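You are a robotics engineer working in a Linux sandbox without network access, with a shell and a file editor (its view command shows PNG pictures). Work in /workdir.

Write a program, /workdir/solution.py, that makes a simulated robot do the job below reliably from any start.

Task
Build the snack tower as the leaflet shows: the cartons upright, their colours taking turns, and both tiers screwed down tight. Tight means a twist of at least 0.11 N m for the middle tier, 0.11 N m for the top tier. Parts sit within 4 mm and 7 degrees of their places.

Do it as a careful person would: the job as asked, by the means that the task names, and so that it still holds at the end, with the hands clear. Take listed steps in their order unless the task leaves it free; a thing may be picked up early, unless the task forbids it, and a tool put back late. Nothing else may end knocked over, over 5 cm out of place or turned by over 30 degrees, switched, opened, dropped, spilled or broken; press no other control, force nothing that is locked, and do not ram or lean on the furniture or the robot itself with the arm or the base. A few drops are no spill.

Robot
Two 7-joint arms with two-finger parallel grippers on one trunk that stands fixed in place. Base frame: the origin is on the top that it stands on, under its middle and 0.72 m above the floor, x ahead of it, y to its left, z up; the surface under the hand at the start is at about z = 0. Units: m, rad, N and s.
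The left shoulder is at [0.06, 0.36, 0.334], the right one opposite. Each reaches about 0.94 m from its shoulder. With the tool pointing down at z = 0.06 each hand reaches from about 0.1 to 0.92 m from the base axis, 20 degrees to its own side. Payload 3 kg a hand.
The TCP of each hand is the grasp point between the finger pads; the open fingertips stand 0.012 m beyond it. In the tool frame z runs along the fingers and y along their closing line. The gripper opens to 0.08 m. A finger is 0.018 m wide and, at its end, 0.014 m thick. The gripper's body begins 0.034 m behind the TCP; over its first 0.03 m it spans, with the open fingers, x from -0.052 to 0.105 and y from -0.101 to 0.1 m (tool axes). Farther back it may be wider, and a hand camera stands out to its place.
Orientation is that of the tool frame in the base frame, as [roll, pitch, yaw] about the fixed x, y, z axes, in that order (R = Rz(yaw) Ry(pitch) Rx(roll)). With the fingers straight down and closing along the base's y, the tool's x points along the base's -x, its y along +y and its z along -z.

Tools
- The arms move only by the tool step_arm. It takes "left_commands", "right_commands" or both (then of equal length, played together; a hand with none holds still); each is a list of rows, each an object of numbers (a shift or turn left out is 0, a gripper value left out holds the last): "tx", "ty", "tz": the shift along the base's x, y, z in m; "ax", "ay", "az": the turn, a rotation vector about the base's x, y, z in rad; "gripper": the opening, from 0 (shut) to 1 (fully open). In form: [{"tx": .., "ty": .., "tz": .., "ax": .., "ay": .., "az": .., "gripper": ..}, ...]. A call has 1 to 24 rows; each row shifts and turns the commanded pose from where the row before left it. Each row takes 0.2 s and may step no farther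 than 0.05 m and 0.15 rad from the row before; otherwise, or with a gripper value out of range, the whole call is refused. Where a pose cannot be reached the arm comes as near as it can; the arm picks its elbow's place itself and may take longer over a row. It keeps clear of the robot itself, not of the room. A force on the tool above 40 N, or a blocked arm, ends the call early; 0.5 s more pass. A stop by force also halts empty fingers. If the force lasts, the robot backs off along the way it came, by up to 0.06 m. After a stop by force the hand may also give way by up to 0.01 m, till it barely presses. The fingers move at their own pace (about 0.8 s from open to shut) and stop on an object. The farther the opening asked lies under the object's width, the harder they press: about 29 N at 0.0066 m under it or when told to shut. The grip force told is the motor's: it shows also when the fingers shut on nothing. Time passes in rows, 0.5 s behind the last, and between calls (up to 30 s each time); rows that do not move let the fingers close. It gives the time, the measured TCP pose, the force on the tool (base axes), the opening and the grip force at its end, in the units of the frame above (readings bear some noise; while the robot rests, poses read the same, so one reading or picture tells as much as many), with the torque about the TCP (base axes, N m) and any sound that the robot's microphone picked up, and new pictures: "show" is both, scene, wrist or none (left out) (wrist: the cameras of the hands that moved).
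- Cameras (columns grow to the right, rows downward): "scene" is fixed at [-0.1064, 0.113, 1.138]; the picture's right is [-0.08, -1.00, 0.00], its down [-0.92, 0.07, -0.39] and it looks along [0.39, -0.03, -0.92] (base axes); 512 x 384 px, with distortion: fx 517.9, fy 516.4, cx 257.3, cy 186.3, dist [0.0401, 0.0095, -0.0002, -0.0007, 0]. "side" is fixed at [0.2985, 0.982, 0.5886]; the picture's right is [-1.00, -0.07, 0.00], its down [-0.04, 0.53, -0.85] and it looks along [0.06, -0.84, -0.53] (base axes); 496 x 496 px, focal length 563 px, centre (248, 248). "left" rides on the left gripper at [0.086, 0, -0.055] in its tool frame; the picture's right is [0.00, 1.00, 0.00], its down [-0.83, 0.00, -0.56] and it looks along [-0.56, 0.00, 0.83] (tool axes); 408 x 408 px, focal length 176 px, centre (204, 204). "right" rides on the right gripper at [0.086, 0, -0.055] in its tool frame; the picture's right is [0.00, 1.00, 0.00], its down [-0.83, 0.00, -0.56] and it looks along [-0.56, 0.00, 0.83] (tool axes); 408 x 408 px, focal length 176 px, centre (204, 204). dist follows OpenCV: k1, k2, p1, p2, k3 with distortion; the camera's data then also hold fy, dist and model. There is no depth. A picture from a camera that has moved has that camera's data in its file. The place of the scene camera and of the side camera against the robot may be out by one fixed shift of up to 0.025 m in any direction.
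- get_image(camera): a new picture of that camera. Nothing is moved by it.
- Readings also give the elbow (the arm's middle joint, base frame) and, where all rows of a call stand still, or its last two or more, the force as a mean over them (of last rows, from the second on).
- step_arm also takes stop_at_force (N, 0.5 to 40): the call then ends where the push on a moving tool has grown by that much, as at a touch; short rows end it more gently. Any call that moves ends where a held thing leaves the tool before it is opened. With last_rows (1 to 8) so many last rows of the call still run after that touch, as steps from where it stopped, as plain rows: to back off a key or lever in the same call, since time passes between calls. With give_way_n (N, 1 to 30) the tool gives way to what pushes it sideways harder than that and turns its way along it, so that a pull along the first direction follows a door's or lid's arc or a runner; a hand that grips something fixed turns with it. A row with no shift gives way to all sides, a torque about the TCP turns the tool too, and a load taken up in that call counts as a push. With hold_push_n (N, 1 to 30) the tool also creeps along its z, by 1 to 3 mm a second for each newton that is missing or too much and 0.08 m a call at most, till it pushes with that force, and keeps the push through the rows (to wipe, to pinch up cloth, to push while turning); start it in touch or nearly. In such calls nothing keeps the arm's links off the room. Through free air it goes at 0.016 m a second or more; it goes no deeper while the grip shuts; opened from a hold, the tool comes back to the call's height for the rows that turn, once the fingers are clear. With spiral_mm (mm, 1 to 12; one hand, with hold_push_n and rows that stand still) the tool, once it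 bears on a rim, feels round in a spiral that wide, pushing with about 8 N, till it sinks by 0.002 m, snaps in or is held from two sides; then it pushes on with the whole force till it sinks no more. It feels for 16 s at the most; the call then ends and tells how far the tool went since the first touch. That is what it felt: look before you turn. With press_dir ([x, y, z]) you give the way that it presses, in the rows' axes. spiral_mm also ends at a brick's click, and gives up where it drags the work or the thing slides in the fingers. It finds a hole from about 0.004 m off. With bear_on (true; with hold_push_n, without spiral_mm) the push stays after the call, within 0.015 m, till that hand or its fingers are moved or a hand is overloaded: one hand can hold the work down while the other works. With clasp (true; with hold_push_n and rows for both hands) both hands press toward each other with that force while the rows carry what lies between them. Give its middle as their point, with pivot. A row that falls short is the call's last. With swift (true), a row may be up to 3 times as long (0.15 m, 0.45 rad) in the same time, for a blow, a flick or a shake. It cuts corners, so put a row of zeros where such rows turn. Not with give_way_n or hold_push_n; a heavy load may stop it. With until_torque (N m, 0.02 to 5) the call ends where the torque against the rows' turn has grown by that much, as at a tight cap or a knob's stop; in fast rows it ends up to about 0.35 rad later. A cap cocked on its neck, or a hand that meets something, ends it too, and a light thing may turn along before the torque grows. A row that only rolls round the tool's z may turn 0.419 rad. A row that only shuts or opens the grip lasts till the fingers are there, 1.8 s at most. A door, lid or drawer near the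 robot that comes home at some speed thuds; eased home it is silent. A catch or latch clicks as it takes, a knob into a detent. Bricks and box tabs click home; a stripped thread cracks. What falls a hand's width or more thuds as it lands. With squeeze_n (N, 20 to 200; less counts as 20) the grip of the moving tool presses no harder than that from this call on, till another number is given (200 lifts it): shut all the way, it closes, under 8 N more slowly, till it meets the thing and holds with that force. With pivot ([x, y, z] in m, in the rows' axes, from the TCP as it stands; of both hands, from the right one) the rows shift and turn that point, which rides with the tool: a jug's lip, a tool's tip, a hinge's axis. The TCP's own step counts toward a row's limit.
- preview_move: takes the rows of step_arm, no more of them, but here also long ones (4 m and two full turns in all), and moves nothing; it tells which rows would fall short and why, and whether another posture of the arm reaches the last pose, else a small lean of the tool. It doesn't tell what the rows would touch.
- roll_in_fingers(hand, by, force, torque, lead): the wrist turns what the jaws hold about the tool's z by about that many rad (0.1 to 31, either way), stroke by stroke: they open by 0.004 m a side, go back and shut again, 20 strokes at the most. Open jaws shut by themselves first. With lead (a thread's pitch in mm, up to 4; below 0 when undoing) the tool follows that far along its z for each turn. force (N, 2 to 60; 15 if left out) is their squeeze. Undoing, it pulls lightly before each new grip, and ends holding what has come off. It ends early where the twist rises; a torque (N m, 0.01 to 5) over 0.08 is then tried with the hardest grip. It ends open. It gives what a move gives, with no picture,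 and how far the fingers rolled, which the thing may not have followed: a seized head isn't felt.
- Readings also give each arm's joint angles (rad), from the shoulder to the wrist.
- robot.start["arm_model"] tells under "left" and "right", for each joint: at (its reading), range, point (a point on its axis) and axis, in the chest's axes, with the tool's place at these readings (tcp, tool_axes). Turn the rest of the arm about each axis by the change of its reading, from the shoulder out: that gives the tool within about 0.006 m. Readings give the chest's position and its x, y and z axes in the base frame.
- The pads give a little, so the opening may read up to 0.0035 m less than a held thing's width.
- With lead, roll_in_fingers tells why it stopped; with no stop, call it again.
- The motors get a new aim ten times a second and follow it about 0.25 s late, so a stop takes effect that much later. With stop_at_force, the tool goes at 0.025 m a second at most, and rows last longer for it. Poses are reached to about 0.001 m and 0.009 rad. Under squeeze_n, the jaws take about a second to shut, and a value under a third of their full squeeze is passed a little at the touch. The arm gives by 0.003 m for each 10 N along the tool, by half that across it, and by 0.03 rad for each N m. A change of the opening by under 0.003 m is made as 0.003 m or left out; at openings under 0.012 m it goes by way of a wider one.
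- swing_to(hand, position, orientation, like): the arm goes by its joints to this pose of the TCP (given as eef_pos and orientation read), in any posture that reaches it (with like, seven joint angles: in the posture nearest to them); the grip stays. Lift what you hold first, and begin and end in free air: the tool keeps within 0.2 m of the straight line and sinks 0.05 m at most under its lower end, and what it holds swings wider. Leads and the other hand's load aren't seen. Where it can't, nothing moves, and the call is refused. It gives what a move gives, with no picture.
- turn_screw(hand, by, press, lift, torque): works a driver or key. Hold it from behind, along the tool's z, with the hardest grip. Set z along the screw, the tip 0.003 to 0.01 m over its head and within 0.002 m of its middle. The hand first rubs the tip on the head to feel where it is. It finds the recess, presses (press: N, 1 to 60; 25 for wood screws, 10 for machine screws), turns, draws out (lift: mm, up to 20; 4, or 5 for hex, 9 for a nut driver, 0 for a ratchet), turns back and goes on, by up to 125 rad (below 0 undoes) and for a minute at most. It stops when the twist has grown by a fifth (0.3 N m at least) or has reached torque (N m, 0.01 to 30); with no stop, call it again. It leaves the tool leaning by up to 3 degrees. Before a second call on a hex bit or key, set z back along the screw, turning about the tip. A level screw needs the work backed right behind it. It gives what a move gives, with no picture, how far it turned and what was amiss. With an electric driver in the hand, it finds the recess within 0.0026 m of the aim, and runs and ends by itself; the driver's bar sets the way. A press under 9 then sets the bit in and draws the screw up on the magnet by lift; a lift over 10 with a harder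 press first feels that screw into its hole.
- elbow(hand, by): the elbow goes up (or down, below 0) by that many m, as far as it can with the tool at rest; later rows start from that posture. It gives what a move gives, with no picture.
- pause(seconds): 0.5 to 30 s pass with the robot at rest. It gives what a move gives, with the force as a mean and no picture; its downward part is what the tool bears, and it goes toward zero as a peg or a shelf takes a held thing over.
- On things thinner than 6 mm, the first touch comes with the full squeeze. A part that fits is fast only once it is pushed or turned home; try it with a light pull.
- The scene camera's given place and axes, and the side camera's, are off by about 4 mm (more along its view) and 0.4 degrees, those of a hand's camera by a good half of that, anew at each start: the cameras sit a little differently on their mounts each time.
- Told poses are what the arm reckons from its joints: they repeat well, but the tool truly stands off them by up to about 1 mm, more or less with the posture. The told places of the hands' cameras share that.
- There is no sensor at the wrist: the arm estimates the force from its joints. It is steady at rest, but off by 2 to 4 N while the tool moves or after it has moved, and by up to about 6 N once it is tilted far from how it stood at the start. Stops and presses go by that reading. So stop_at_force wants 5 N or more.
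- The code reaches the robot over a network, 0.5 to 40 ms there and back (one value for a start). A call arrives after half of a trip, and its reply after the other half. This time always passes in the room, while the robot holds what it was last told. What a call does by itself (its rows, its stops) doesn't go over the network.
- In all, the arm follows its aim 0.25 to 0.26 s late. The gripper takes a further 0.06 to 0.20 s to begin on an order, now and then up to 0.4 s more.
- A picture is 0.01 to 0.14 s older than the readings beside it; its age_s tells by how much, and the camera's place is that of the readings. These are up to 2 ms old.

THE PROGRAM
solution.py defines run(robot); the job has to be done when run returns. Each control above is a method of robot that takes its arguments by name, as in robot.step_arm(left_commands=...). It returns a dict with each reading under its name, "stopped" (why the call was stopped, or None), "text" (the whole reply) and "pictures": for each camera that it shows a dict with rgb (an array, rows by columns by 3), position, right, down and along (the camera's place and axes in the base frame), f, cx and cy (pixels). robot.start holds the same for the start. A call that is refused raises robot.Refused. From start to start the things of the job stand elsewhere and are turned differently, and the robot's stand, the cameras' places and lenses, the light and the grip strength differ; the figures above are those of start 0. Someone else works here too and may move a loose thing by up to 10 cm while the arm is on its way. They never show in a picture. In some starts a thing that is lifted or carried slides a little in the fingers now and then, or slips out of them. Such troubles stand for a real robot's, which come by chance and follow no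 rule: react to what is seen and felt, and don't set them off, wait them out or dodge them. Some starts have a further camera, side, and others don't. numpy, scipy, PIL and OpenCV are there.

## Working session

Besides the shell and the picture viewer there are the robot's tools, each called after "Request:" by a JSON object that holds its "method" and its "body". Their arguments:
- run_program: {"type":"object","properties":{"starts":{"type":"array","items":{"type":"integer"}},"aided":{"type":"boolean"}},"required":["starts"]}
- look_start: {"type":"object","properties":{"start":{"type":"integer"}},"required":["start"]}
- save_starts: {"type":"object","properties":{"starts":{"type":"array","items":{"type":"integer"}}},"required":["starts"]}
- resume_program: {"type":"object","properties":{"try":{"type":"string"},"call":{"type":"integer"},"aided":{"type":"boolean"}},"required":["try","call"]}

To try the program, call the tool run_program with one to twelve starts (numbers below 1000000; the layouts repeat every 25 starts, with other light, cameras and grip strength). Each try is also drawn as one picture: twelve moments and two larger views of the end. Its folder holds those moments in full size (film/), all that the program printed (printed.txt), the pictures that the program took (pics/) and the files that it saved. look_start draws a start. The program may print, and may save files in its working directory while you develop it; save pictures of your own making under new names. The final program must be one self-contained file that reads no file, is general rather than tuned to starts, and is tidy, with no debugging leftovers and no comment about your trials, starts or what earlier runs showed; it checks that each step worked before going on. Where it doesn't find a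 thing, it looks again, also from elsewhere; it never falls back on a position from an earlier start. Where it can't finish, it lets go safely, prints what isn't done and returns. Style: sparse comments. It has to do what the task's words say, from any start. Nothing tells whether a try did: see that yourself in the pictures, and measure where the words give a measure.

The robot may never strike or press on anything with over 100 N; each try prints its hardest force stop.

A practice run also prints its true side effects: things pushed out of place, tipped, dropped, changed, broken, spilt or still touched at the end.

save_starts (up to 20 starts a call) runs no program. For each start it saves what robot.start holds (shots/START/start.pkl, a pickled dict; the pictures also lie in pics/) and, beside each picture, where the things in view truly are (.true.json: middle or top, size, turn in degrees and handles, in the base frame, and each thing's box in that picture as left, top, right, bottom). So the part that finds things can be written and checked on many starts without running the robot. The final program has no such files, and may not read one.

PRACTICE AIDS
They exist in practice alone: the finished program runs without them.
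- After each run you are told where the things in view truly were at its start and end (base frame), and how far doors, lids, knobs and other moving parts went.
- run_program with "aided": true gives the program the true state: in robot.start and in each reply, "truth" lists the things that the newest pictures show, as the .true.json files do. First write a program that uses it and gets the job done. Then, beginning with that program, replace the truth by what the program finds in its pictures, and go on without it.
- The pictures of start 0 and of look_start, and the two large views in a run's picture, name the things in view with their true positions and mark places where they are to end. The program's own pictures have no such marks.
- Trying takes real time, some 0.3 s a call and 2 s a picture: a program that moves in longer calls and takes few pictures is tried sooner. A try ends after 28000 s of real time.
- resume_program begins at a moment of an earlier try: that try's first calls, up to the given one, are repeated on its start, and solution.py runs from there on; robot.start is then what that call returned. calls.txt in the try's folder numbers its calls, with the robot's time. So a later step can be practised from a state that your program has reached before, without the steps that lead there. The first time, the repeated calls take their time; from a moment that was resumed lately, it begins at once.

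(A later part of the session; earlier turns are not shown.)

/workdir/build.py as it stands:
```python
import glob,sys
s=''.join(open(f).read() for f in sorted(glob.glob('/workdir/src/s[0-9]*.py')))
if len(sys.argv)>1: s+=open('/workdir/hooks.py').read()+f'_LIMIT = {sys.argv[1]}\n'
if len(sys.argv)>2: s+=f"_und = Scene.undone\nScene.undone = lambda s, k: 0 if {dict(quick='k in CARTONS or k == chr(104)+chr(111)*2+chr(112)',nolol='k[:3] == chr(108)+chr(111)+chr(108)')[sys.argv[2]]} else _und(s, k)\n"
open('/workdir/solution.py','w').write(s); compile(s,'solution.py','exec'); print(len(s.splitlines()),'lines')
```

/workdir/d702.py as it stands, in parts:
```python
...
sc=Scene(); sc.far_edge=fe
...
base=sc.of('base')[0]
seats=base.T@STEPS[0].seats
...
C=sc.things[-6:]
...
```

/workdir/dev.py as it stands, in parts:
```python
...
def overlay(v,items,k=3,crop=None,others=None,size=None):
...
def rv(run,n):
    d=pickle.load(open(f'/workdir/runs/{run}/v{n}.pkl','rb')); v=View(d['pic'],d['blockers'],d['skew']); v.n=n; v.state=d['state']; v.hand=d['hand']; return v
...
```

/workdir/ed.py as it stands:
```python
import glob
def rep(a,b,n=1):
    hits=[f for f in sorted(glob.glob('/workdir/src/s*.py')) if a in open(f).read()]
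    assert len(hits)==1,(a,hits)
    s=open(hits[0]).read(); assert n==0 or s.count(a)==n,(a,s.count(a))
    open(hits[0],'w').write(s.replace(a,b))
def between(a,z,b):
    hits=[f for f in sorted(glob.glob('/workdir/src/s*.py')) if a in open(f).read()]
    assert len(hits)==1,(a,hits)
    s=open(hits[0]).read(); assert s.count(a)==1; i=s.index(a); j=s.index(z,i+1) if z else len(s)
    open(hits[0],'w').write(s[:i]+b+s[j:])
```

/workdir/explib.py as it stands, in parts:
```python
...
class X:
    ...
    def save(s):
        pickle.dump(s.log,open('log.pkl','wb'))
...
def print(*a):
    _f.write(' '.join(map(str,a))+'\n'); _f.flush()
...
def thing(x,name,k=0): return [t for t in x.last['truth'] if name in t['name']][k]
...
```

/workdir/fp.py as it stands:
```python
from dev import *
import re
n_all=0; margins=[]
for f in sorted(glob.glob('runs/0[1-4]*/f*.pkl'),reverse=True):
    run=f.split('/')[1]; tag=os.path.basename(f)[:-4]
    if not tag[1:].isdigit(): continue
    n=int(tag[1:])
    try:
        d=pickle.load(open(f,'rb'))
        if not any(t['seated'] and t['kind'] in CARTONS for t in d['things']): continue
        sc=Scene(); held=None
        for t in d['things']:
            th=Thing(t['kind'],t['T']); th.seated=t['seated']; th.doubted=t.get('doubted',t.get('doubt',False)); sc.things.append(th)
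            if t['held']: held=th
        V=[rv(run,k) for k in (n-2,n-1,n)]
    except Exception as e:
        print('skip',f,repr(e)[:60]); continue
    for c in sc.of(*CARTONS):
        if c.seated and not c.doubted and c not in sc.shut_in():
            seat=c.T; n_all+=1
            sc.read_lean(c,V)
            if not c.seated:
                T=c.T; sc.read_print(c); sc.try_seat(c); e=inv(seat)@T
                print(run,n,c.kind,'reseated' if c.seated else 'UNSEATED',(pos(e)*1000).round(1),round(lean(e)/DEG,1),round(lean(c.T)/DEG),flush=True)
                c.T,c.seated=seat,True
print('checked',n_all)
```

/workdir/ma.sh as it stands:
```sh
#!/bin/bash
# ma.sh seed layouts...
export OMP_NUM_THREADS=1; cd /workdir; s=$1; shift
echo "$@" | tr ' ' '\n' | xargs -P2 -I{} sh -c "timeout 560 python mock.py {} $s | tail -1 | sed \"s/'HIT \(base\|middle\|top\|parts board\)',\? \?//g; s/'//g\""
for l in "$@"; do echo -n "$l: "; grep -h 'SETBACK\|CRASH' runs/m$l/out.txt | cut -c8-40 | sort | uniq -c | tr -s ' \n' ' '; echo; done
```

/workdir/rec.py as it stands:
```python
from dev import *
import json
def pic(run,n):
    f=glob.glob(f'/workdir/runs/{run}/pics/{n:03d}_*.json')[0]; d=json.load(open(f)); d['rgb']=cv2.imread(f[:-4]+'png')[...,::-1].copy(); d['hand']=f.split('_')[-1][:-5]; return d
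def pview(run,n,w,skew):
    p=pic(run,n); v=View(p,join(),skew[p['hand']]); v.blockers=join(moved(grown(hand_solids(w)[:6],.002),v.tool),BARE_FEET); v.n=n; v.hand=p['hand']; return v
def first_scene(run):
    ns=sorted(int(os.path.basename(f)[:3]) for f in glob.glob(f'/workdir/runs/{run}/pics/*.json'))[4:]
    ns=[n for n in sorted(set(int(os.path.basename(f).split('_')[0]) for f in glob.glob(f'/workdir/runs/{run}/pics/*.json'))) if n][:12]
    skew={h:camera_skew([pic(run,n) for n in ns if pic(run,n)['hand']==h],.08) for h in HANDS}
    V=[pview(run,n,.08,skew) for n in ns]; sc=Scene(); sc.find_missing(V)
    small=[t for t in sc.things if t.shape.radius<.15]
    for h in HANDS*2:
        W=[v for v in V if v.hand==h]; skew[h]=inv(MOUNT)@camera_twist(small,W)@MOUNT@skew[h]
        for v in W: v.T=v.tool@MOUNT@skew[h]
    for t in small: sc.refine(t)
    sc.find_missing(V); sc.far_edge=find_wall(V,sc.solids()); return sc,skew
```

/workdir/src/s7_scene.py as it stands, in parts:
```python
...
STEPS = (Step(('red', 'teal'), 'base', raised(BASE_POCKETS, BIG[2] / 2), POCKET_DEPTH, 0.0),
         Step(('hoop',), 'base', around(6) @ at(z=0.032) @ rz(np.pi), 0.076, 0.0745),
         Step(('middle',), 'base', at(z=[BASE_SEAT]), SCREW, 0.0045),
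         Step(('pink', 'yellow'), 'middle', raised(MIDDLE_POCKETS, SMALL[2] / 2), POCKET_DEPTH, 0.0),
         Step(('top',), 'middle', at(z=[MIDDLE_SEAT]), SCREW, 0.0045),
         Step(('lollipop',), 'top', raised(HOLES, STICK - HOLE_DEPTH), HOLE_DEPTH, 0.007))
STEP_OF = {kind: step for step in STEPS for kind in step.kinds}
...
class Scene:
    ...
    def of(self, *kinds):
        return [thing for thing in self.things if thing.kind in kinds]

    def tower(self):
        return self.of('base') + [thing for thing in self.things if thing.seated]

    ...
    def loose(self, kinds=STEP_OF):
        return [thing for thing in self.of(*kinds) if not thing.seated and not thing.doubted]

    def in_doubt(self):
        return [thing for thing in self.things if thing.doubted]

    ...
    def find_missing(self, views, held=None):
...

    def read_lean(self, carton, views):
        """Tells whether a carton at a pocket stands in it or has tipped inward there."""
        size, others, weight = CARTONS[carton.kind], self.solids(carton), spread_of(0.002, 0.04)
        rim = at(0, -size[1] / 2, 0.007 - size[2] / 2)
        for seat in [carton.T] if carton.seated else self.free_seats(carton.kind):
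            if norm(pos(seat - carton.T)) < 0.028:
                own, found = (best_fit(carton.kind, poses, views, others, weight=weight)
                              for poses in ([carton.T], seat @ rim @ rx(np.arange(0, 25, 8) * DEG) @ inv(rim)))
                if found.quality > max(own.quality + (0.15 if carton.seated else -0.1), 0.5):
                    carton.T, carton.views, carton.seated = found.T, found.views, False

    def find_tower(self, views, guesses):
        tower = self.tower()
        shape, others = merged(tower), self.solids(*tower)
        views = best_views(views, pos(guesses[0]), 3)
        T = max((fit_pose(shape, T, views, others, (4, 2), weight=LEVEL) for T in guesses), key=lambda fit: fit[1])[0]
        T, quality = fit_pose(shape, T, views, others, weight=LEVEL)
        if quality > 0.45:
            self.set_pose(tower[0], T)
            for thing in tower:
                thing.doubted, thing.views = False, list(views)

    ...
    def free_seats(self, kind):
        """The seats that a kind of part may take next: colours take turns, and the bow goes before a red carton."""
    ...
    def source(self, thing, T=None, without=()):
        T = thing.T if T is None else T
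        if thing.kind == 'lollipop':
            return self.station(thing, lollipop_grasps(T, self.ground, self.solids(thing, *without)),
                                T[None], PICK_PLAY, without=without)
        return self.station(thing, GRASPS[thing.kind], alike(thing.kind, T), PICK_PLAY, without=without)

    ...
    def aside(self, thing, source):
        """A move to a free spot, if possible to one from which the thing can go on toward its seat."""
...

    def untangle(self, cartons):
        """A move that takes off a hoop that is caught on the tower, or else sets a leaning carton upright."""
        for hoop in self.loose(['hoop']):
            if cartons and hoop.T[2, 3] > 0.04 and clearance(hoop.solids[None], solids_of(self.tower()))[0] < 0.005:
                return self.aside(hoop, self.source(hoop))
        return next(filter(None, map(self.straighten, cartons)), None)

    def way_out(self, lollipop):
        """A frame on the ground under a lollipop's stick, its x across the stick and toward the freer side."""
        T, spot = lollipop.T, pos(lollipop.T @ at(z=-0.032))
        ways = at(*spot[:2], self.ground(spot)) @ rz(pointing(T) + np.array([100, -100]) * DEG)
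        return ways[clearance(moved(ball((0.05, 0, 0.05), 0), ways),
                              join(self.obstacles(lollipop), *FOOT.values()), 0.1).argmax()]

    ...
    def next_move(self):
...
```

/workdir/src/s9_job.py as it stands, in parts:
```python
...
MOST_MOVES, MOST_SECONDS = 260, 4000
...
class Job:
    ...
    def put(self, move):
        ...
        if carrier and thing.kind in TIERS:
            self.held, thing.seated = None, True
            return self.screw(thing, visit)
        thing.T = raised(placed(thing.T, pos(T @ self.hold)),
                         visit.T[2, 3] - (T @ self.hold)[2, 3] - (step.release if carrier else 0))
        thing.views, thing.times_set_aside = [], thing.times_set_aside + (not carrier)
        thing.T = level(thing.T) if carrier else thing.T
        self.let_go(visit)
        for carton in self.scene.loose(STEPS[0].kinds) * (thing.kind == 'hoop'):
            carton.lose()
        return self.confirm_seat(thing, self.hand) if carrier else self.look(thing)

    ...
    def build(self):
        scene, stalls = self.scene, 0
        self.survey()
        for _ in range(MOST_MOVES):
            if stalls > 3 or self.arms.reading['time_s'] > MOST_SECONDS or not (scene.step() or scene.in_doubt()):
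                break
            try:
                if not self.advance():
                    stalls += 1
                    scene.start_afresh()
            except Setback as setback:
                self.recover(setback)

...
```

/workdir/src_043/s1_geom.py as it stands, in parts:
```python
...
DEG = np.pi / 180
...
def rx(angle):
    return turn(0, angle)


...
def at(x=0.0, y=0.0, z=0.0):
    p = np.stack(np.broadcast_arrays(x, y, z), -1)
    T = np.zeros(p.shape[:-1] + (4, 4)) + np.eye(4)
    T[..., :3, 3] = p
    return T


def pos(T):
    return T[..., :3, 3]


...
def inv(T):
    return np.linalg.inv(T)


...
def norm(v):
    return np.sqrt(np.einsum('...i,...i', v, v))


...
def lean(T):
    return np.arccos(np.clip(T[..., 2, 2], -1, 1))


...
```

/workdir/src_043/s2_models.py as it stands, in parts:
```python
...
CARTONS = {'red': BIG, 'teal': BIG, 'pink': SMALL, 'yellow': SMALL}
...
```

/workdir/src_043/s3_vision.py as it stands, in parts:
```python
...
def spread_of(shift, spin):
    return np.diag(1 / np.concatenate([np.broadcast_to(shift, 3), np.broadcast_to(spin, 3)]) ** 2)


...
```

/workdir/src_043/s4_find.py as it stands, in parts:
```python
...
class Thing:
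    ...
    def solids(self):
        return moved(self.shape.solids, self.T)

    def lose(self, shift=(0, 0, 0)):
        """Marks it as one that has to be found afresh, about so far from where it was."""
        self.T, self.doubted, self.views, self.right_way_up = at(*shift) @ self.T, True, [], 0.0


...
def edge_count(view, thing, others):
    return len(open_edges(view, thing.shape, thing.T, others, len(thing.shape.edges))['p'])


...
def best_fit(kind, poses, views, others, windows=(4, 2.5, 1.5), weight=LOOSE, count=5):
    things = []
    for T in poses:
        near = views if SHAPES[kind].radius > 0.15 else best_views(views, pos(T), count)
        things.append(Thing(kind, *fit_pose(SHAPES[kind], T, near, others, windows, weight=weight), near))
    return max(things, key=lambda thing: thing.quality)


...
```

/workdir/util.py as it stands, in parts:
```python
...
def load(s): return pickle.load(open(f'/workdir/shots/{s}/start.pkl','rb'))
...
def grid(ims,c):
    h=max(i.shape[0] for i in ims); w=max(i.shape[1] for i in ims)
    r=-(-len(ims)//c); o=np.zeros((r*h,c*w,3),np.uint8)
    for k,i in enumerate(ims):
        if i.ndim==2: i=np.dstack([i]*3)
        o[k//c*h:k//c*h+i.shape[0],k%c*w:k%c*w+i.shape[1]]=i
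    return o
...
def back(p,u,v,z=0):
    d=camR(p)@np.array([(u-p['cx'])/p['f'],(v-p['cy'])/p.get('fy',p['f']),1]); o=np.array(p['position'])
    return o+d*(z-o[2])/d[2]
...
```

Request:
{"method": "resume_program", "body": {"try": "043_start702", "call": 311}}

```text
start 702: the program ran to its end; ended at 688 s after 88 calls; force stops 0; side effects: none; picture: runs/045_start702/film.png
truly, at the start (base frame, m): gold tower base middle [0.343, -0.095, 0.062], turned 162.0 degrees; red biscuit carton middle [0.342, 0.076, 0.052], turned -152.0 degrees; teal biscuit carton middle [0.333, 0.31, 0.052], turned 33.0 degrees; red biscuit carton middle [0.507, 0.077, 0.039], turned -98.0 degrees; teal biscuit carton middle [0.49, 0.423, 0.024], turned 74.0 degrees; red biscuit carton middle [0.438, 0.276, 0.052], turned -111.0 degrees; teal biscuit carton middle [0.262, 0.145, 0.052], turned 87.0 degrees; pink sweet carton middle [0.361, 0.151, 0.036], turned 88.0 degrees; yellow sweet carton middle [0.252, 0.25, 0.036], turned -97.0 degrees; pink sweet carton middle [0.305, 0.147, 0.036], turned -56.0 degrees; yellow sweet carton middle [0.207, 0.108, 0.009], turned 60.0 degrees; purple ribbon hoop middle [0.506, -0.518, 0.019], turned -4.0 degrees; orange lollipop middle [0.353, -0.517, 0.015], turned 176.0 degrees; orange lollipop middle [0.155, -0.498, 0.007], turned -20.0 degrees; orange lollipop middle [0.216, -0.489, 0.007], turned -49.0 degrees; middle tier middle [0.315, -0.318, 0.047], turned -3.0 degrees
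truly, at the end (base frame, m): gold tower base middle [0.343, -0.095, 0.062], turned 162.0 degrees; red biscuit carton middle [0.362, -0.037, 0.064], turned -19.0 degrees; teal biscuit carton middle [0.325, -0.153, 0.064], turned 162.0 degrees; red biscuit carton middle [0.385, -0.14, 0.064], turned 42.0 degrees; teal biscuit carton middle [0.303, -0.049, 0.064], turned 42.0 degrees; red biscuit carton middle [0.283, -0.108, 0.064], turned 102.0 degrees; teal biscuit carton middle [0.402, -0.082, 0.064], turned -78.0 degrees; pink sweet carton middle [0.36, 0.151, 0.036], turned 88.0 degrees; yellow sweet carton middle [0.252, 0.25, 0.036], turned -97.0 degrees; pink sweet carton middle [0.304, 0.147, 0.036], turned -56.0 degrees; yellow sweet carton middle [0.207, 0.108, 0.009], turned 60.0 degrees; purple ribbon hoop middle [0.345, -0.092, 0.043], turned 163.0 degrees; orange lollipop middle [0.353, -0.517, 0.015], turned 176.0 degrees; orange lollipop middle [0.155, -0.498, 0.007], turned -20.0 degrees; orange lollipop middle [0.216, -0.489, 0.007], turned -49.0 degrees; middle tier middle [0.315, -0.318, 0.047], turned -3.0 degrees
The snack tower is built.
```

```bash
cd /workdir; cp solution_043.py solution.py; grep -v ' swin ' runs/045_start702/out.txt | cut -c1-190; grep -c skip fp.txt; grep -v skip fp.txt | tail -60
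```

```text
MOVE seat hoop[ 0.46  -0.512  0.008] lean 0 -> [ 0.342 -0.096  0.106] lean 0 right cost 0.3 w2 tilt 0/0 [0.1s] real 406
   5 523.2 step r n1 g18.0 e(0.1 -0.2 0.1|0.0 0.0 0.0) F[0.1, -1.7, 0.5] Tz 0.2 z139.8 w17.7 
  look v3 0.1s hoop q0.79 d(0.0 0.0 0.0|0.0 0.0 0.0) ; DOUBT hoop[ 0.46 -0.51  0.01]
SETBACK things are not where they were
  look v4 0.1s DOUBT hoop[ 0.46 -0.51  0.01]
  look v5 0.1s DOUBT hoop[ 0.46 -0.51  0.01]
  look v6 0.0s DOUBT hoop[ 0.46 -0.51  0.01]
 FOUND [0.2s] missing {'hoop': 1}
  look v7 0.0s DOUBT hoop[ 0.46 -0.51  0.01]
 FOUND [0.2s] missing {'hoop': 1}
  look v8 0.1s DOUBT hoop[ 0.46 -0.51  0.01]
 FOUND [0.4s] missing {'hoop': 1}
  look v9 0.1s DOUBT hoop[ 0.46 -0.51  0.01]
 FOUND [0.6s] missing {'hoop': 1}
  look v10 0.1s DOUBT hoop[ 0.46 -0.51  0.01]
 FOUND [0.6s] missing {'hoop': 1}
  look v11 0.0s DOUBT hoop[ 0.46 -0.51  0.01]
 FOUND [0.7s] missing {'hoop': 1}
  look v12 0.0s DOUBT hoop[ 0.46 -0.51  0.01]
 FOUND [0.7s] missing {'hoop': 1}
MOVE roll red[ 0.293 -0.106  0.065] lean 16 -> [ 0.274 -0.11   0.066] lean 16 left cost 0.2 w0 tilt 10/10 [0.0s] real 489
   27 571.5 step l n1 g0.0 e(0.1 0.0 0.0|0.0 0.0 0.0) F[1.3, 0.4, 0.7] Tz 0.03 z228.3 w0.0 
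  look v13 0.1s red q0.85 d(-0.2 -2.3 -0.8|-3.0 0.2 1.3) ;
   29 576.0 step l n19 by(-0.2 -2.6 -90.5|0.2 0.9 1.1) e(0.5 0.5 -0.2|0.1 0.2 0.1) F[0.3, 1.2, -0.8] Tz 0.07 z137.6 w0.0 
  look v14 0.1s red q0.77 d(1.5 0.8 0.3|0.8 -2.3 0.0) ;
   31 578.2 step l n8 by(3.8 0.8 -14.3|-0.1 -0.2 -0.0) e(-0.3 -0.4 0.1|0.0 -0.3 0.0) F[0.6, 1.5, 0.1] Tz 0.18 z123.4 w0.0 
   32 580.0 step l n5 by(0.3 0.4 -6.1|-0.0 0.3 -0.0) e(0.6 -0.1 5.4|-0.2 0.1 0.1) F[0.3, 0.9, -0.1] Tz 0.13 z122.7 w0.0 STOP  row 5 (left hand): the force on the tool changed by as much
   33 583.1 step l n13 by(-18.9 -3.7 -1.2|0.0 0.0 0.0) e(-1.1 0.2 0.4|0.0 0.0 0.0) F[-0.1, 0.0, 2.5] Tz 0.09 z121.9 w0.0 
   34 584.0 step l n2 by(0.0 0.0 6.0|0.0 0.0 0.0) e(0.6 0.9 -1.2|0.1 0.0 -0.1) F[0.6, 0.9, 0.2] Tz -0.01 z126.7 w0.0 
   35 584.8 step l n1 g0.0 e(0.1 -0.1 -0.1|-0.0 -0.0 0.1) F[0.6, 1.0, 0.2] Tz -0.01 z126.6 w0.0 
   36 585.7 step l n2 by(-2.6 -0.0 14.8|0.0 0.0 0.0) e(-0.7 -0.1 0.9|0.0 0.0 -0.1) F[0.5, -0.2, -0.4] Tz -0.04 z142.3 w0.0 
  look v15 0.1s DOUBT red[ 0.28 -0.11  0.07]
  look v16 0.1s DOUBT red[ 0.28 -0.11  0.07]
  look v17 0.1s DOUBT red[ 0.28 -0.11  0.07]
 SEATED red (-0.6 -0.6 0.0|-0.2 0.1 -0.4)
 FOUND [0.9s] red[ 0.28 -0.11  0.06] q0.79 seated missing {'hoop': 1}
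  look v18 0.1s
  look v19 0.0s
  look v20 0.1s
 FOUND [0.4s] missing {'hoop': 1}
  look v21 0.0s
 FOUND [0.3s] hoop[0.59 0.31 0.  ] q0.88 missing {}
MOVE seat hoop[0.589 0.308 0.   ] lean 1 -> [ 0.342 -0.096  0.106] lean 0 left cost 0.8 w2 tilt 1/0 [0.1s] real 583
   54 625.5 step l n1 g18.0 e(0.0 -0.1 0.0|0.0 0.0 0.0) F[0.3, -0.4, 0.9] Tz 0.07 z130.8 w18.1 
  look v22 0.1s hoop q0.84 d(0.0 0.1 -0.1|0.3 0.9 -0.0) ;
   56 630.0 step l n19 by(0.4 0.6 -90.1|-1.6 0.7 -0.4) e(-0.4 -0.2 0.7|0.3 -0.1 0.2) F[1.0, 0.2, 0.8] Tz 0.15 z41.4 w18.1 
  look v23 0.1s hoop q0.84 d(-0.1 -0.0 0.2|0.0 0.0 -0.0) ;
   58 633.0 step l n12 by(0.5 0.2 -25.6|-0.3 0.1 -0.1) e(0.6 0.4 -0.0|-0.2 0.0 0.0) F[0.2, -0.2, 1.1] Tz 0.13 z15.8 w18.1 
   59 633.9 step l n1 g5.0 e(0.0 0.0 0.0|0.0 0.0 -0.5) F[0.1, -0.3, 1.2] Tz 0.07 z15.8 w4.0 
   60 636.3 step l n9 by(0.0 0.0 1.0|-5.3 -13.0 0.0) e(-0.7 -0.1 -0.5|0.1 0.1 0.4) F[1.0, 0.7, 0.7] Tz -0.08 z16.3 w4.2 
   61 637.4 step l n3 by(0.7 0.1 29.0|-0.1 -0.1 -0.4) e(0.4 -0.5 0.4|0.3 0.1 -0.1) F[0.6, 2.3, 0.3] Tz -0.18 z45.7 w4.2 
  look v24 0.1s hold q0.74 (0.1 -0.2 -1.6|-1.8 0.5 0.1) ;
 PUT seat hoop[0.589 0.308 0.118] lean 2 -> [ 0.342 -0.096  0.106] lean 0 left cost 0.8 w2 tilt 2 [0.0s]
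  look v25 0.7s hold q0.79 (0.3 -0.2 -1.9|-3.6 0.9 0.2) ; base q0.71 d(0.6 -0.2 -0.0|0.0 0.0 0.1) ;
   68 652.4 step l n18 by(0.6 0.5 -89.4|0.3 -1.7 0.0) e(-0.9 -1.1 -0.3|0.3 0.2 0.2) F[0.5, 0.0, -0.2] Tz 0.27 z148.2 w4.2 
  look v26 0.2s hold q0.78 (-0.4 -0.2 -1.9|-3.2 1.2 0.5) ; base q0.72 d(0.2 -0.1 0.0|0.0 0.0 -0.1) ;
   70 654.3 step l n6 by(21.0 -5.8 20.5|3.9 11.5 -0.2) e(-0.7 0.8 -1.1|0.0 -0.2 0.1) F[-0.2, 1.2, 0.7] Tz -0.1 z167.6 w4.2 
   71 656.1 step l n6 by(0.7 -0.8 -28.9|-0.0 0.2 -0.1) e(0.3 0.0 0.5|0.1 0.2 0.1) F[1.1, 1.1, 1.6] Tz 0.24 z139.2 w4.2 
   72 657.3 step l n3 by(-11.7 3.7 -0.5|-0.1 -0.2 -0.1) e(0.6 -0.1 -0.3|0.1 -0.2 -0.4) F[2.2, 2.4, 0.1] Tz -0.01 z138.4 w4.2 
   73 658.4 step l n3 by(-7.6 2.3 -9.1|-2.2 -6.4 0.4) e(-0.4 -0.0 0.9|-0.2 0.1 0.1) F[0.8, 1.1, 1.2] Tz 0.2 z130.2 w4.2 
   74 659.3 step l n2 by(-0.3 0.2 -9.6|-0.5 -2.0 -0.1) e(0.3 -0.3 -0.4|0.1 0.1 0.1) F[0.1, 0.7, 0.4] Tz 0.22 z120.2 w4.2 
  look v27 0.2s hold q0.76 (-0.5 -0.1 -1.3|-2.4 2.1 0.2) ;
   76 660.8 step l n1 g7.0 e(0.1 0.0 0.0|0.0 0.0 0.0) F[0.1, 1.0, 0.2] Tz 0.24 z120.2 w6.3 
   77 661.9 step l n3 by(-0.2 -0.5 25.0|0.0 0.0 0.0) e(-0.6 0.0 -0.3|0.0 0.0 0.0) F[1.4, 1.5, -0.9] Tz 0.03 z144.9 w6.3 
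  look v28 0.1s DOUBT hoop[ 0.34 -0.1   0.03]
  look v29 0.1s DOUBT hoop[ 0.34 -0.1   0.03]
  look v30 0.1s DOUBT hoop[ 0.34 -0.1   0.03]
 SEATED hoop (-0.5 -2.9 -0.1|-0.4 0.0 -0.0)
 FOUND [0.7s] hoop[ 0.34 -0.1   0.03] q0.85 seated missing {}
0
044_start702 5 teal reseated [ 1.1 -4.1  0.3] 5.4 0
035_start165 72 teal UNSEATED [  0.7 -11.8  -1.4] 19.3 19
035_start165 157 teal UNSEATED [ -0.1 -11.7  -1. ] 16.4 16
035_start165 142 teal UNSEATED [  3.2 -11.7  -2.7] 13.4 167
031_start141 53 red UNSEATED [ -1.4 -11.2  -2.7] 15.9 16
031_start132 88 red UNSEATED [  4.8 -11.7   1.4] 16.5 17
031_start132 38 red UNSEATED [  2.8 -15.4  -0.6] 25.4 25
031_start126 68 teal UNSEATED [  2.1 -10.   -1.2] 13.5 13
030_start35 168 pink UNSEATED [ 0.4 -9.8  0.8] 24.9 25
028_start59 59 red UNSEATED [ -1.8 -11.8  -2.3] 13.5 13
022_start8 146 yellow UNSEATED [ 2.3 -6.9  1.2] 15.5 16
022_start24 158 pink UNSEATED [ 2.6 -1.7  2.3] 11.2 11
022_start22 96 yellow reseated [ 0.9 -0.1  1.5] 1.5 0
018_start8 78 red UNSEATED [  0.7 -11.   -2. ] 15.1 15
012_start1 96 teal UNSEATED [ -2.6 -12.9  -1.6] 16.1 164
checked 1630
```

```bash
cd /workdir; export OMP_NUM_THREADS=1; cat > fp2.py <<'E'
from dev import *
cases=[l.split()[:3] for l in open('fp.txt') if 'UNSEATED' in l]+[['045_start702',str(n),'red'] for n in (6,7,8,9,10,11,12)]
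ims=[]
for run,n,kind in cases:
    n=int(n); d=pickle.load(open(f'runs/{run}/f{n}.pkl','rb')); sc=Scene()
    for t in d['things']:
        th=Thing(t['kind'],t['T']); th.seated=t['seated']; th.doubted=t.get('doubted',t.get('doubt',False)); sc.things.append(th)
    V=[rv(run,k) for k in (range(4,n+1) if run[:3]=='045' else (n-2,n-1,n))]
    for c in sc.of(kind):
        if run[:3]=='045' and not c.seated: c.T=sc.free_seats(kind)[0]; c.seated=True
        if not c.seated: continue
        size=CARTONS[kind]; rim=at(0,-size[1]/2,.007-size[2]/2); o=sc.solids(c)
        own,found=(best_fit(kind,P,V,o,weight=spread_of(.002,.04)) for P in ([c.T],c.T@rim@rx(np.arange(0,25,8)*DEG)@inv(rim)))
        if found.quality>max(own.quality+.15,.5):
            print(run,n,kind,round(own.quality,2),round(found.quality,2),[edge_count(v,c,o) for v in V],[round(norm(pos(v.T-c.T)),2) for v in V],len(c.shape.edges))
            if run[:3]!='045':
                v=max(V,key=lambda v:edge_count(v,c,o)); im=overlay(v,[(c.shape,found.T)],3,crop=30,others=o,size=300); ims.append(cv2.resize(im,(300,300)))
save('a',grid(ims,5))
E
python fp2.py; sed -n '/^def best_views/,/^def /p;/^def edge_count/,/^def /p;/^def quality_at/,/^def /p' src/s3_vision.py src/s4_find.py
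```

```text
035_start165 72 teal 0.34 0.66 [0, 76, 0] [np.float64(0.29), np.float64(0.4), np.float64(0.44)] 208
035_start165 157 teal 0.43 0.59 [102, 0, 5] [np.float64(0.34), np.float64(0.17), np.float64(0.35)] 208
035_start165 142 teal 0.56 0.75 [85, 0, 7] [np.float64(0.36), np.float64(0.18), np.float64(0.39)] 208
031_start141 53 red 0.32 0.57 [0, 0, 56] [np.float64(0.33), np.float64(0.18), np.float64(0.41)] 208
031_start132 88 red 0.0 0.52 [2, 0, 0] [np.float64(0.58), np.float64(0.61), np.float64(0.57)] 208
031_start132 38 red 0.51 0.67 [0, 52, 0] [np.float64(0.49), np.float64(0.65), np.float64(0.43)] 208
031_start126 68 teal 0.44 0.61 [0, 49, 0] [np.float64(0.55), np.float64(0.78), np.float64(0.64)] 208
030_start35 168 pink 0.26 0.57 [14, 40, 11] [np.float64(0.25), np.float64(0.27), np.float64(0.2)] 140
028_start59 59 red 0.34 0.74 [70, 0, 0] [np.float64(0.46), np.float64(0.34), np.float64(0.53)] 208
022_start8 146 yellow 0.43 0.63 [13, 27, 24] [np.float64(0.2), np.float64(0.28), np.float64(0.21)] 140
022_start24 158 pink 0.37 0.55 [48, 49, 0] [np.float64(0.2), np.float64(0.3), np.float64(0.18)] 140
018_start8 78 red 0.34 0.65 [58, 0, 0] [np.float64(0.56), np.float64(0.4), np.float64(0.43)] 208
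012_start1 96 teal 0.46 0.61 [23, 40, 0] [np.float64(0.31), np.float64(0.25), np.float64(0.31)] 208
045_start702 9 red 0.07 0.67 [0, 0, 0, 0, 20, 39] [np.float64(0.48), np.float64(0.3), np.float64(0.44), np.float64(0.54), np.float64(0.58), np.float64(0.3)] 208
045_start702 10 red 0.07 0.67 [0, 0, 0, 0, 20, 39, 0] [np.float64(0.48), np.float64(0.3), np.float64(0.44), np.float64(0.54), np.float64(0.58), np.float64(0.3), np.float64(0.43)] 208
045_start702 11 red 0.07 0.67 [0, 0, 0, 0, 20, 39, 0, 0] [np.float64(0.48), np.float64(0.3), np.float64(0.44), np.float64(0.54), np.float64(0.58), np.float64(0.3), np.float64(0.43), np.float64(0.44)] 208
045_start702 12 red 0.07 0.67 [0, 0, 0, 0, 20, 39, 0, 0, 0] [np.float64(0.48), np.float64(0.3), np.float64(0.44), np.float64(0.54), np.float64(0.58), np.float64(0.3), np.float64(0.43), np.float64(0.44), np.float64(0.59)] 208
def edge_count(view, thing, others):
    return len(open_edges(view, thing.shape, thing.T, others, len(thing.shape.edges))['p'])


def quality_at(shape, T, view, others):
def quality_at(shape, T, view, others):
    return fit_pose(shape, T, [view], others, (4, 2), weight=spread_of(0.001, 0.03))[1]


def blocked(eye, points, solids, share=0.99):
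def best_views(views, point, count, solids=join()):
    """The views that show a point largest."""
    sizes = []
    for view in views:
        pixel, depth = view.project(point[None])
        sizes.append(1 / depth[0] if view.shows(pixel)[0] and not hidden(view, point[None], solids)[0] else 0)
    sizes = np.array(sizes) / [norm(pos(view.T) - point) for view in views]
    return [views[k] for k in np.argsort(-sizes)[:count] if sizes[k] > 0]


def cover(view, solids):
```

View /workdir/v/a.png

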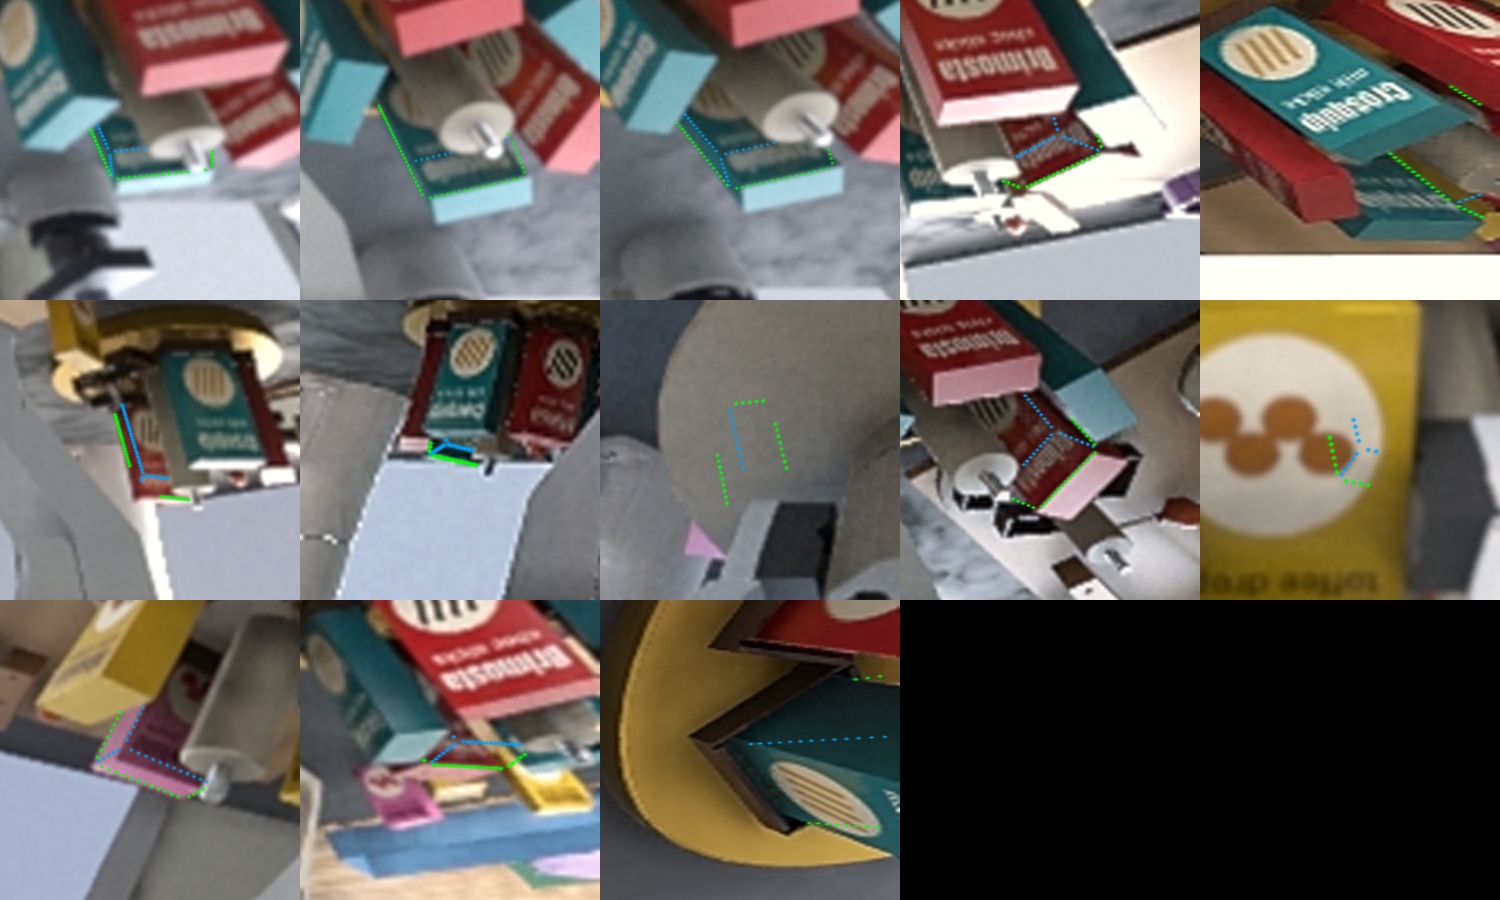

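```bash
cd /workdir; export OMP_NUM_THREADS=1; python - <<'E'
from ed import *
between('    def read_lean(self','    def find_tower(self','''    def read_lean(self, carton, views):
        """Tells from two or more close views whether a carton at a pocket stands in it or has tipped inward."""
        size, others, weight = CARTONS[carton.kind], self.solids(carton), spread_of(0.002, 0.04)
        rim = at(0, -size[1] / 2, 0.007 - size[2] / 2)
        views = [view for view in views if norm(pos(view.T - carton.T)) < 0.33
                 and edge_count(view, carton, others) > 0.25 * len(carton.shape.edges)]
        for seat in [carton.T] if carton.seated else self.free_seats(carton.kind):
            if len(views) > 1 and norm(pos(seat - carton.T)) < 0.028:
                own, found = (best_fit(carton.kind, poses, views, others, weight=weight)
                              for poses in ([carton.T], seat @ rim @ rx(np.arange(0, 25, 8) * DEG) @ inv(rim)))
                if found.quality > max(own.quality + (0.2 if carton.seated else -0.1), 0.65):
                    carton.T, carton.views, carton.seated = found.T, found.views, False

''')
E
sed -i 's/for f in sorted(glob.glob(.runs\/0\[1-4\]\*\/f\*.pkl.),reverse=True):/for f in sorted(glob.glob("runs\/0[1-4]*\/f*.pkl"),reverse=True)[int(sys.argv[1])::2]:/' fp.py; (python fp.py 0 > fp0.txt 2>&1 & python fp.py 1 > fp1.txt 2>&1; wait); cat fp0.txt fp1.txt; python d702c.py
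```

```text
checked 858
checked 834
(380, 382, 385) 0 [('teal', (array([-0.8, -9.7,  1.1]), array([14.7,  0.2,  0. ])))] 0.2
(380, 382, 385) 1 [('teal', (array([-1. , -9.7,  1.1]), array([14.8,  0.3, -0. ])))] 0.5
(388, 390, 392) 0 [('teal', (array([-1.4, -9.3,  0.9]), array([15.2,  0.9,  0.1])))] 0.2
(388, 390, 392) 1 [('teal', (array([-1.4, -9.3,  0.9]), array([15.2,  0.9,  0.1])))] 0.5
(395, 397, 399) 0 [('teal', (array([-1.2, -9.7,  1.3]), array([14.6,  0.7, -0.2])))] 0.2
(395, 397, 399) 1 [('teal', (array([-1. , -9.2,  1.1]), array([15.2,  0.8, -0.1])))] 0.5
(395, 397, 399, 401) 0 [('teal', (array([-1.2, -9.7,  1.3]), array([14.6,  0.7, -0.2])))] 0.3
(395, 397, 399, 401) 1 [('teal', (array([-1. , -9.1,  1.1]), array([15.3,  0.8, -0.2])))] 0.7
(395, 397, 399, 401, 403, 405) 0 [('teal', (array([-1.2, -9.5,  1.1]), array([14.7,  0.6, -0.2])))] 0.3
(395, 397, 399, 401, 403, 405) 1 [('teal', (array([-0.7, -9.6,  1.1]), array([14.6,  0.3, -0.3])))] 0.9
('teal', 'roll', np.float64(0.2154185626530487), 'right') 0.024885892868041992
(array([  1.7, -22.2,  60.1]), array([ 140.4, -102.3,   12.3])) (array([ 2.1, -4.6, 60.4]), array([ 140.4, -102.3,   12.3])) 0.0 [ 0.     0.    -0.015]
218 ['hoop']
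220 ['hoop']
222 ['hoop']
[]
[ 0.3428 -0.0926  0.077 ] 26.083380348906257 0.7746129913971197
('hoop', 'seat', np.float64(1.5771897374368886), 'left') 0.11739611625671387
```

```bash
cd /workdir; export OMP_NUM_THREADS=1; python - <<'E'
from ed import *
rep('''    def in_doubt(self):
''','''    def caught(self):
        """The loose things that stand or hang on the tower."""
        return [thing for base in self.of('base') for thing in self.loose() if norm(pos(thing.T - base.T)[:2]) < 0.09]

    def in_doubt(self):
''')
between('    def untangle(self','    def way_out(self','''    def untangle(self, cartons):
        """A move that takes a caught hoop off the tower, or else sets a leaning carton upright."""
        for hoop in self.of('hoop'):
            if cartons and hoop in self.caught():
                return self.aside(hoop, self.source(hoop))
        return next(filter(None, map(self.straighten, cartons)), None)

''')
rep('''        for carton in self.scene.loose(STEPS[0].kinds) * (thing.kind == 'hoop'):
            carton.lose()
''','''        if thing.kind == 'hoop' and not carrier:
            # Cartons that the hoop has held aslant may have sprung back.
            for other in self.scene.caught():
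                other.lose()
''')
rep('''        scene, stalls = self.scene, 0
''','''        scene, stalls = self.scene, []
''')
rep('''            if stalls > 3 or self.arms.reading['time_s'] > MOST_SECONDS or not (scene.step() or scene.in_doubt()):
''','''            stuck = stalls.count(len(scene.tower())) > 3 or self.arms.reading['time_s'] > MOST_SECONDS
            if stuck or not (scene.step() or scene.in_doubt()):
''')
rep('''                    stalls += 1
''','''                    stalls.append(len(scene.tower()))
''')
E
cat > d702f.py <<'E'
from d702 import *
h=Thing('hoop',base.T); h.lose(); sc.things.append(h)
V=[pview(run,n,.02,skew) for n in (230,232,234)]
C[5].doubted=True; sc.find_missing(V)
print([(x.kind,pos(x.T),lean(x.T)/DEG) for x in sc.caught()])
t=min(sc.of('teal'),key=lambda t:norm(pos(t.T-seats[5]))); t.seated=False
t0=time.time(); m=sc.next_move(); print(m and (m.thing.kind,m.purpose,m.cost,m.start.hand,pos(m.end.T)),time.time()-t0)
# leaning cartons at every pocket of every layout
import collections
R=collections.Counter()
for w in range(25):
    for kind,k in [('red',k) for k in range(6)]+[('pink',k) for k in range(4)]:
        s=Scene(); s.far_edge=.735; s.things=[Thing(a,T) for a,T in pickle.load(open(f'worlds/{w}.pkl','rb'))]
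        for step in STEPS[:2 if kind=='red' else 4]:
            for t in s.of(*step.kinds): t.T=s.free_seats(t.kind)[0]; t.seated=t.tight=True
        c=s.of(*STEP_OF[kind].kinds)[k]; size=CARTONS[kind]; rim=at(0,-size[1]/2,.007-size[2]/2)
        c.T=c.T@rim@rx((15 if kind=='red' else 24)*DEG)@inv(rim); c.seated=False
        m=s.untangle([c]); R[kind,m and m.purpose]+=1
print(R)
E
time python d702f.py
```

```text
[('hoop', array([ 0.3425, -0.093 ,  0.0774]), np.float64(25.97229142822635))]
('hoop', 'aside', np.float64(2.142590638675766), 'left', array([0.56  , 0.3677, 0.    ])) 0.12957549095153809
Counter({('red', 'roll'): 150, ('pink', None): 60, ('pink', 'roll'): 40})
real	0m8.204s
user	0m8.102s
sys	0m0.096s
```

```bash
cd /workdir; export OMP_NUM_THREADS=1; time ./ma.sh 3 2 7 12 19; python build.py; python unused.py; awk 'length>120' solution.py | wc -l; diff solution_043.py solution.py
```

```text
2 3 left: [] turned [19, 19] calls 478 setbacks 2 aside 2 push 0 [slip lollipop, FELL lollipop, slid lollipop, moved base, HIT lollipop] 60s
12 3 left: [] turned [19, 19] calls 442 setbacks 1 aside 1 push 0 [slid teal, moved base, slid lollipop, HIT holder, HIT lollipop] 56s
19 3 left: [] turned [19, 19] calls 755 setbacks 5 aside 3 push 20 [slid red, slip red, FELL red, slip middle, FELL middle, moved yellow, HIT red, slid lollipop] 202s
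2:  1 the held thing left the tool 1 things are not where they were 
7:  1 it hangs otherwise than thought 4 the held thing left the tool 6 things are not where they were 
12:  1 the hole is not seen from two si 
19:  2 no free way 2 the held thing left the tool 1 things are not where they were 
2749 lines
def run 2743 0
def tighten 2625 1
0
1541a1542,1545
>     def caught(self):
>         """The loose things that stand or hang on the tower."""
>         return [thing for base in self.of('base') for thing in self.loose() if norm(pos(thing.T - base.T)[:2]) < 0.09]
> 
1609a1614,1616
>         for carton in self.of(*CARTONS):
>             if not carton.doubted and carton not in (held, *self.shut_in()):
>                 self.read_lean(carton, views)
1631a1639,1651
>     def read_lean(self, carton, views):
>         """Tells from two or more close views whether a carton at a pocket stands in it or has tipped inward."""
>         size, others, weight = CARTONS[carton.kind], self.solids(carton), spread_of(0.002, 0.04)
>         rim = at(0, -size[1] / 2, 0.007 - size[2] / 2)
>         views = [view for view in views if norm(pos(view.T - carton.T)) < 0.33
>                  and edge_count(view, carton, others) > 0.25 * len(carton.shape.edges)]
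>         for seat in [carton.T] if carton.seated else self.free_seats(carton.kind):
>             if len(views) > 1 and norm(pos(seat - carton.T)) < 0.028:
>                 own, found = (best_fit(carton.kind, poses, views, others, weight=weight)
>                               for poses in ([carton.T], seat @ rim @ rx(np.arange(0, 25, 8) * DEG) @ inv(rim)))
>                 if found.quality > max(own.quality + (0.2 if carton.seated else -0.1), 0.65):
>                     carton.T, carton.views, carton.seated = found.T, found.views, False
> 
1956a1977,1997
>     def straighten(self, carton):
>         """A stroke that presses on the top of a carton that leans in its pocket and draws it upright."""
>         size = CARTONS[carton.kind]
>         for seat in self.free_seats(carton.kind):
>             foot, top = pos((seat - carton.T) @ at(z=size[2] / 2 * np.array([-1, 1])))
>             if norm(foot) < 0.006 and 0.012 < norm(top) < 0.03:
>                 pressers = presser_poses(carton, pos(carton.T @ at(z=size[2] / 2)) + 0.005 * unit(top) + 0.0015 * UP)
>                 pressers = pressers[clearance(moved(SHUT_HAND, pressers['T']), carton.shape.solids) > 0.0005]
>                 ends = [self.station(carton, pressers, at(*share * top) @ carton.T[None], PUSH_PLAY)
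>                         for share in (0, 0.85)]
>                 move = best_move(carton, *ends, 9) if len(pressers) else None
>                 return move and move._replace(purpose='roll')
>         return None
> 
>     def untangle(self, cartons):
>         """A move that takes a caught hoop off the tower, or else sets a leaning carton upright."""
>         for hoop in self.of('hoop'):
>             if cartons and hoop in self.caught():
>                 return self.aside(hoop, self.source(hoop))
>         return next(filter(None, map(self.straighten, cartons)), None)
> 
1991a2033,2034
>         if move := self.untangle([thing for thing in due if thing.kind in CARTONS]):
>             return move
2474a2518,2521
>         if thing.kind == 'hoop' and not carrier:
>             # Cartons that the hoop has held aslant may have sprung back.
>             for other in self.scene.caught():
>                 other.lose()
2659c2706
<         scene, stalls = self.scene, 0
---
>         scene, stalls = self.scene, []
2662c2709,2710
<             if stalls > 3 or self.arms.reading['time_s'] > MOST_SECONDS or not (scene.step() or scene.in_doubt()):
---
>             stuck = stalls.count(len(scene.tower())) > 3 or self.arms.reading['time_s'] > MOST_SECONDS
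>             if stuck or not (scene.step() or scene.in_doubt()):
2666c2714
<                     stalls += 1
---
>                     stalls.append(len(scene.tower()))
real	9m20.066s
user	14m12.103s
sys	0m2.387s
```

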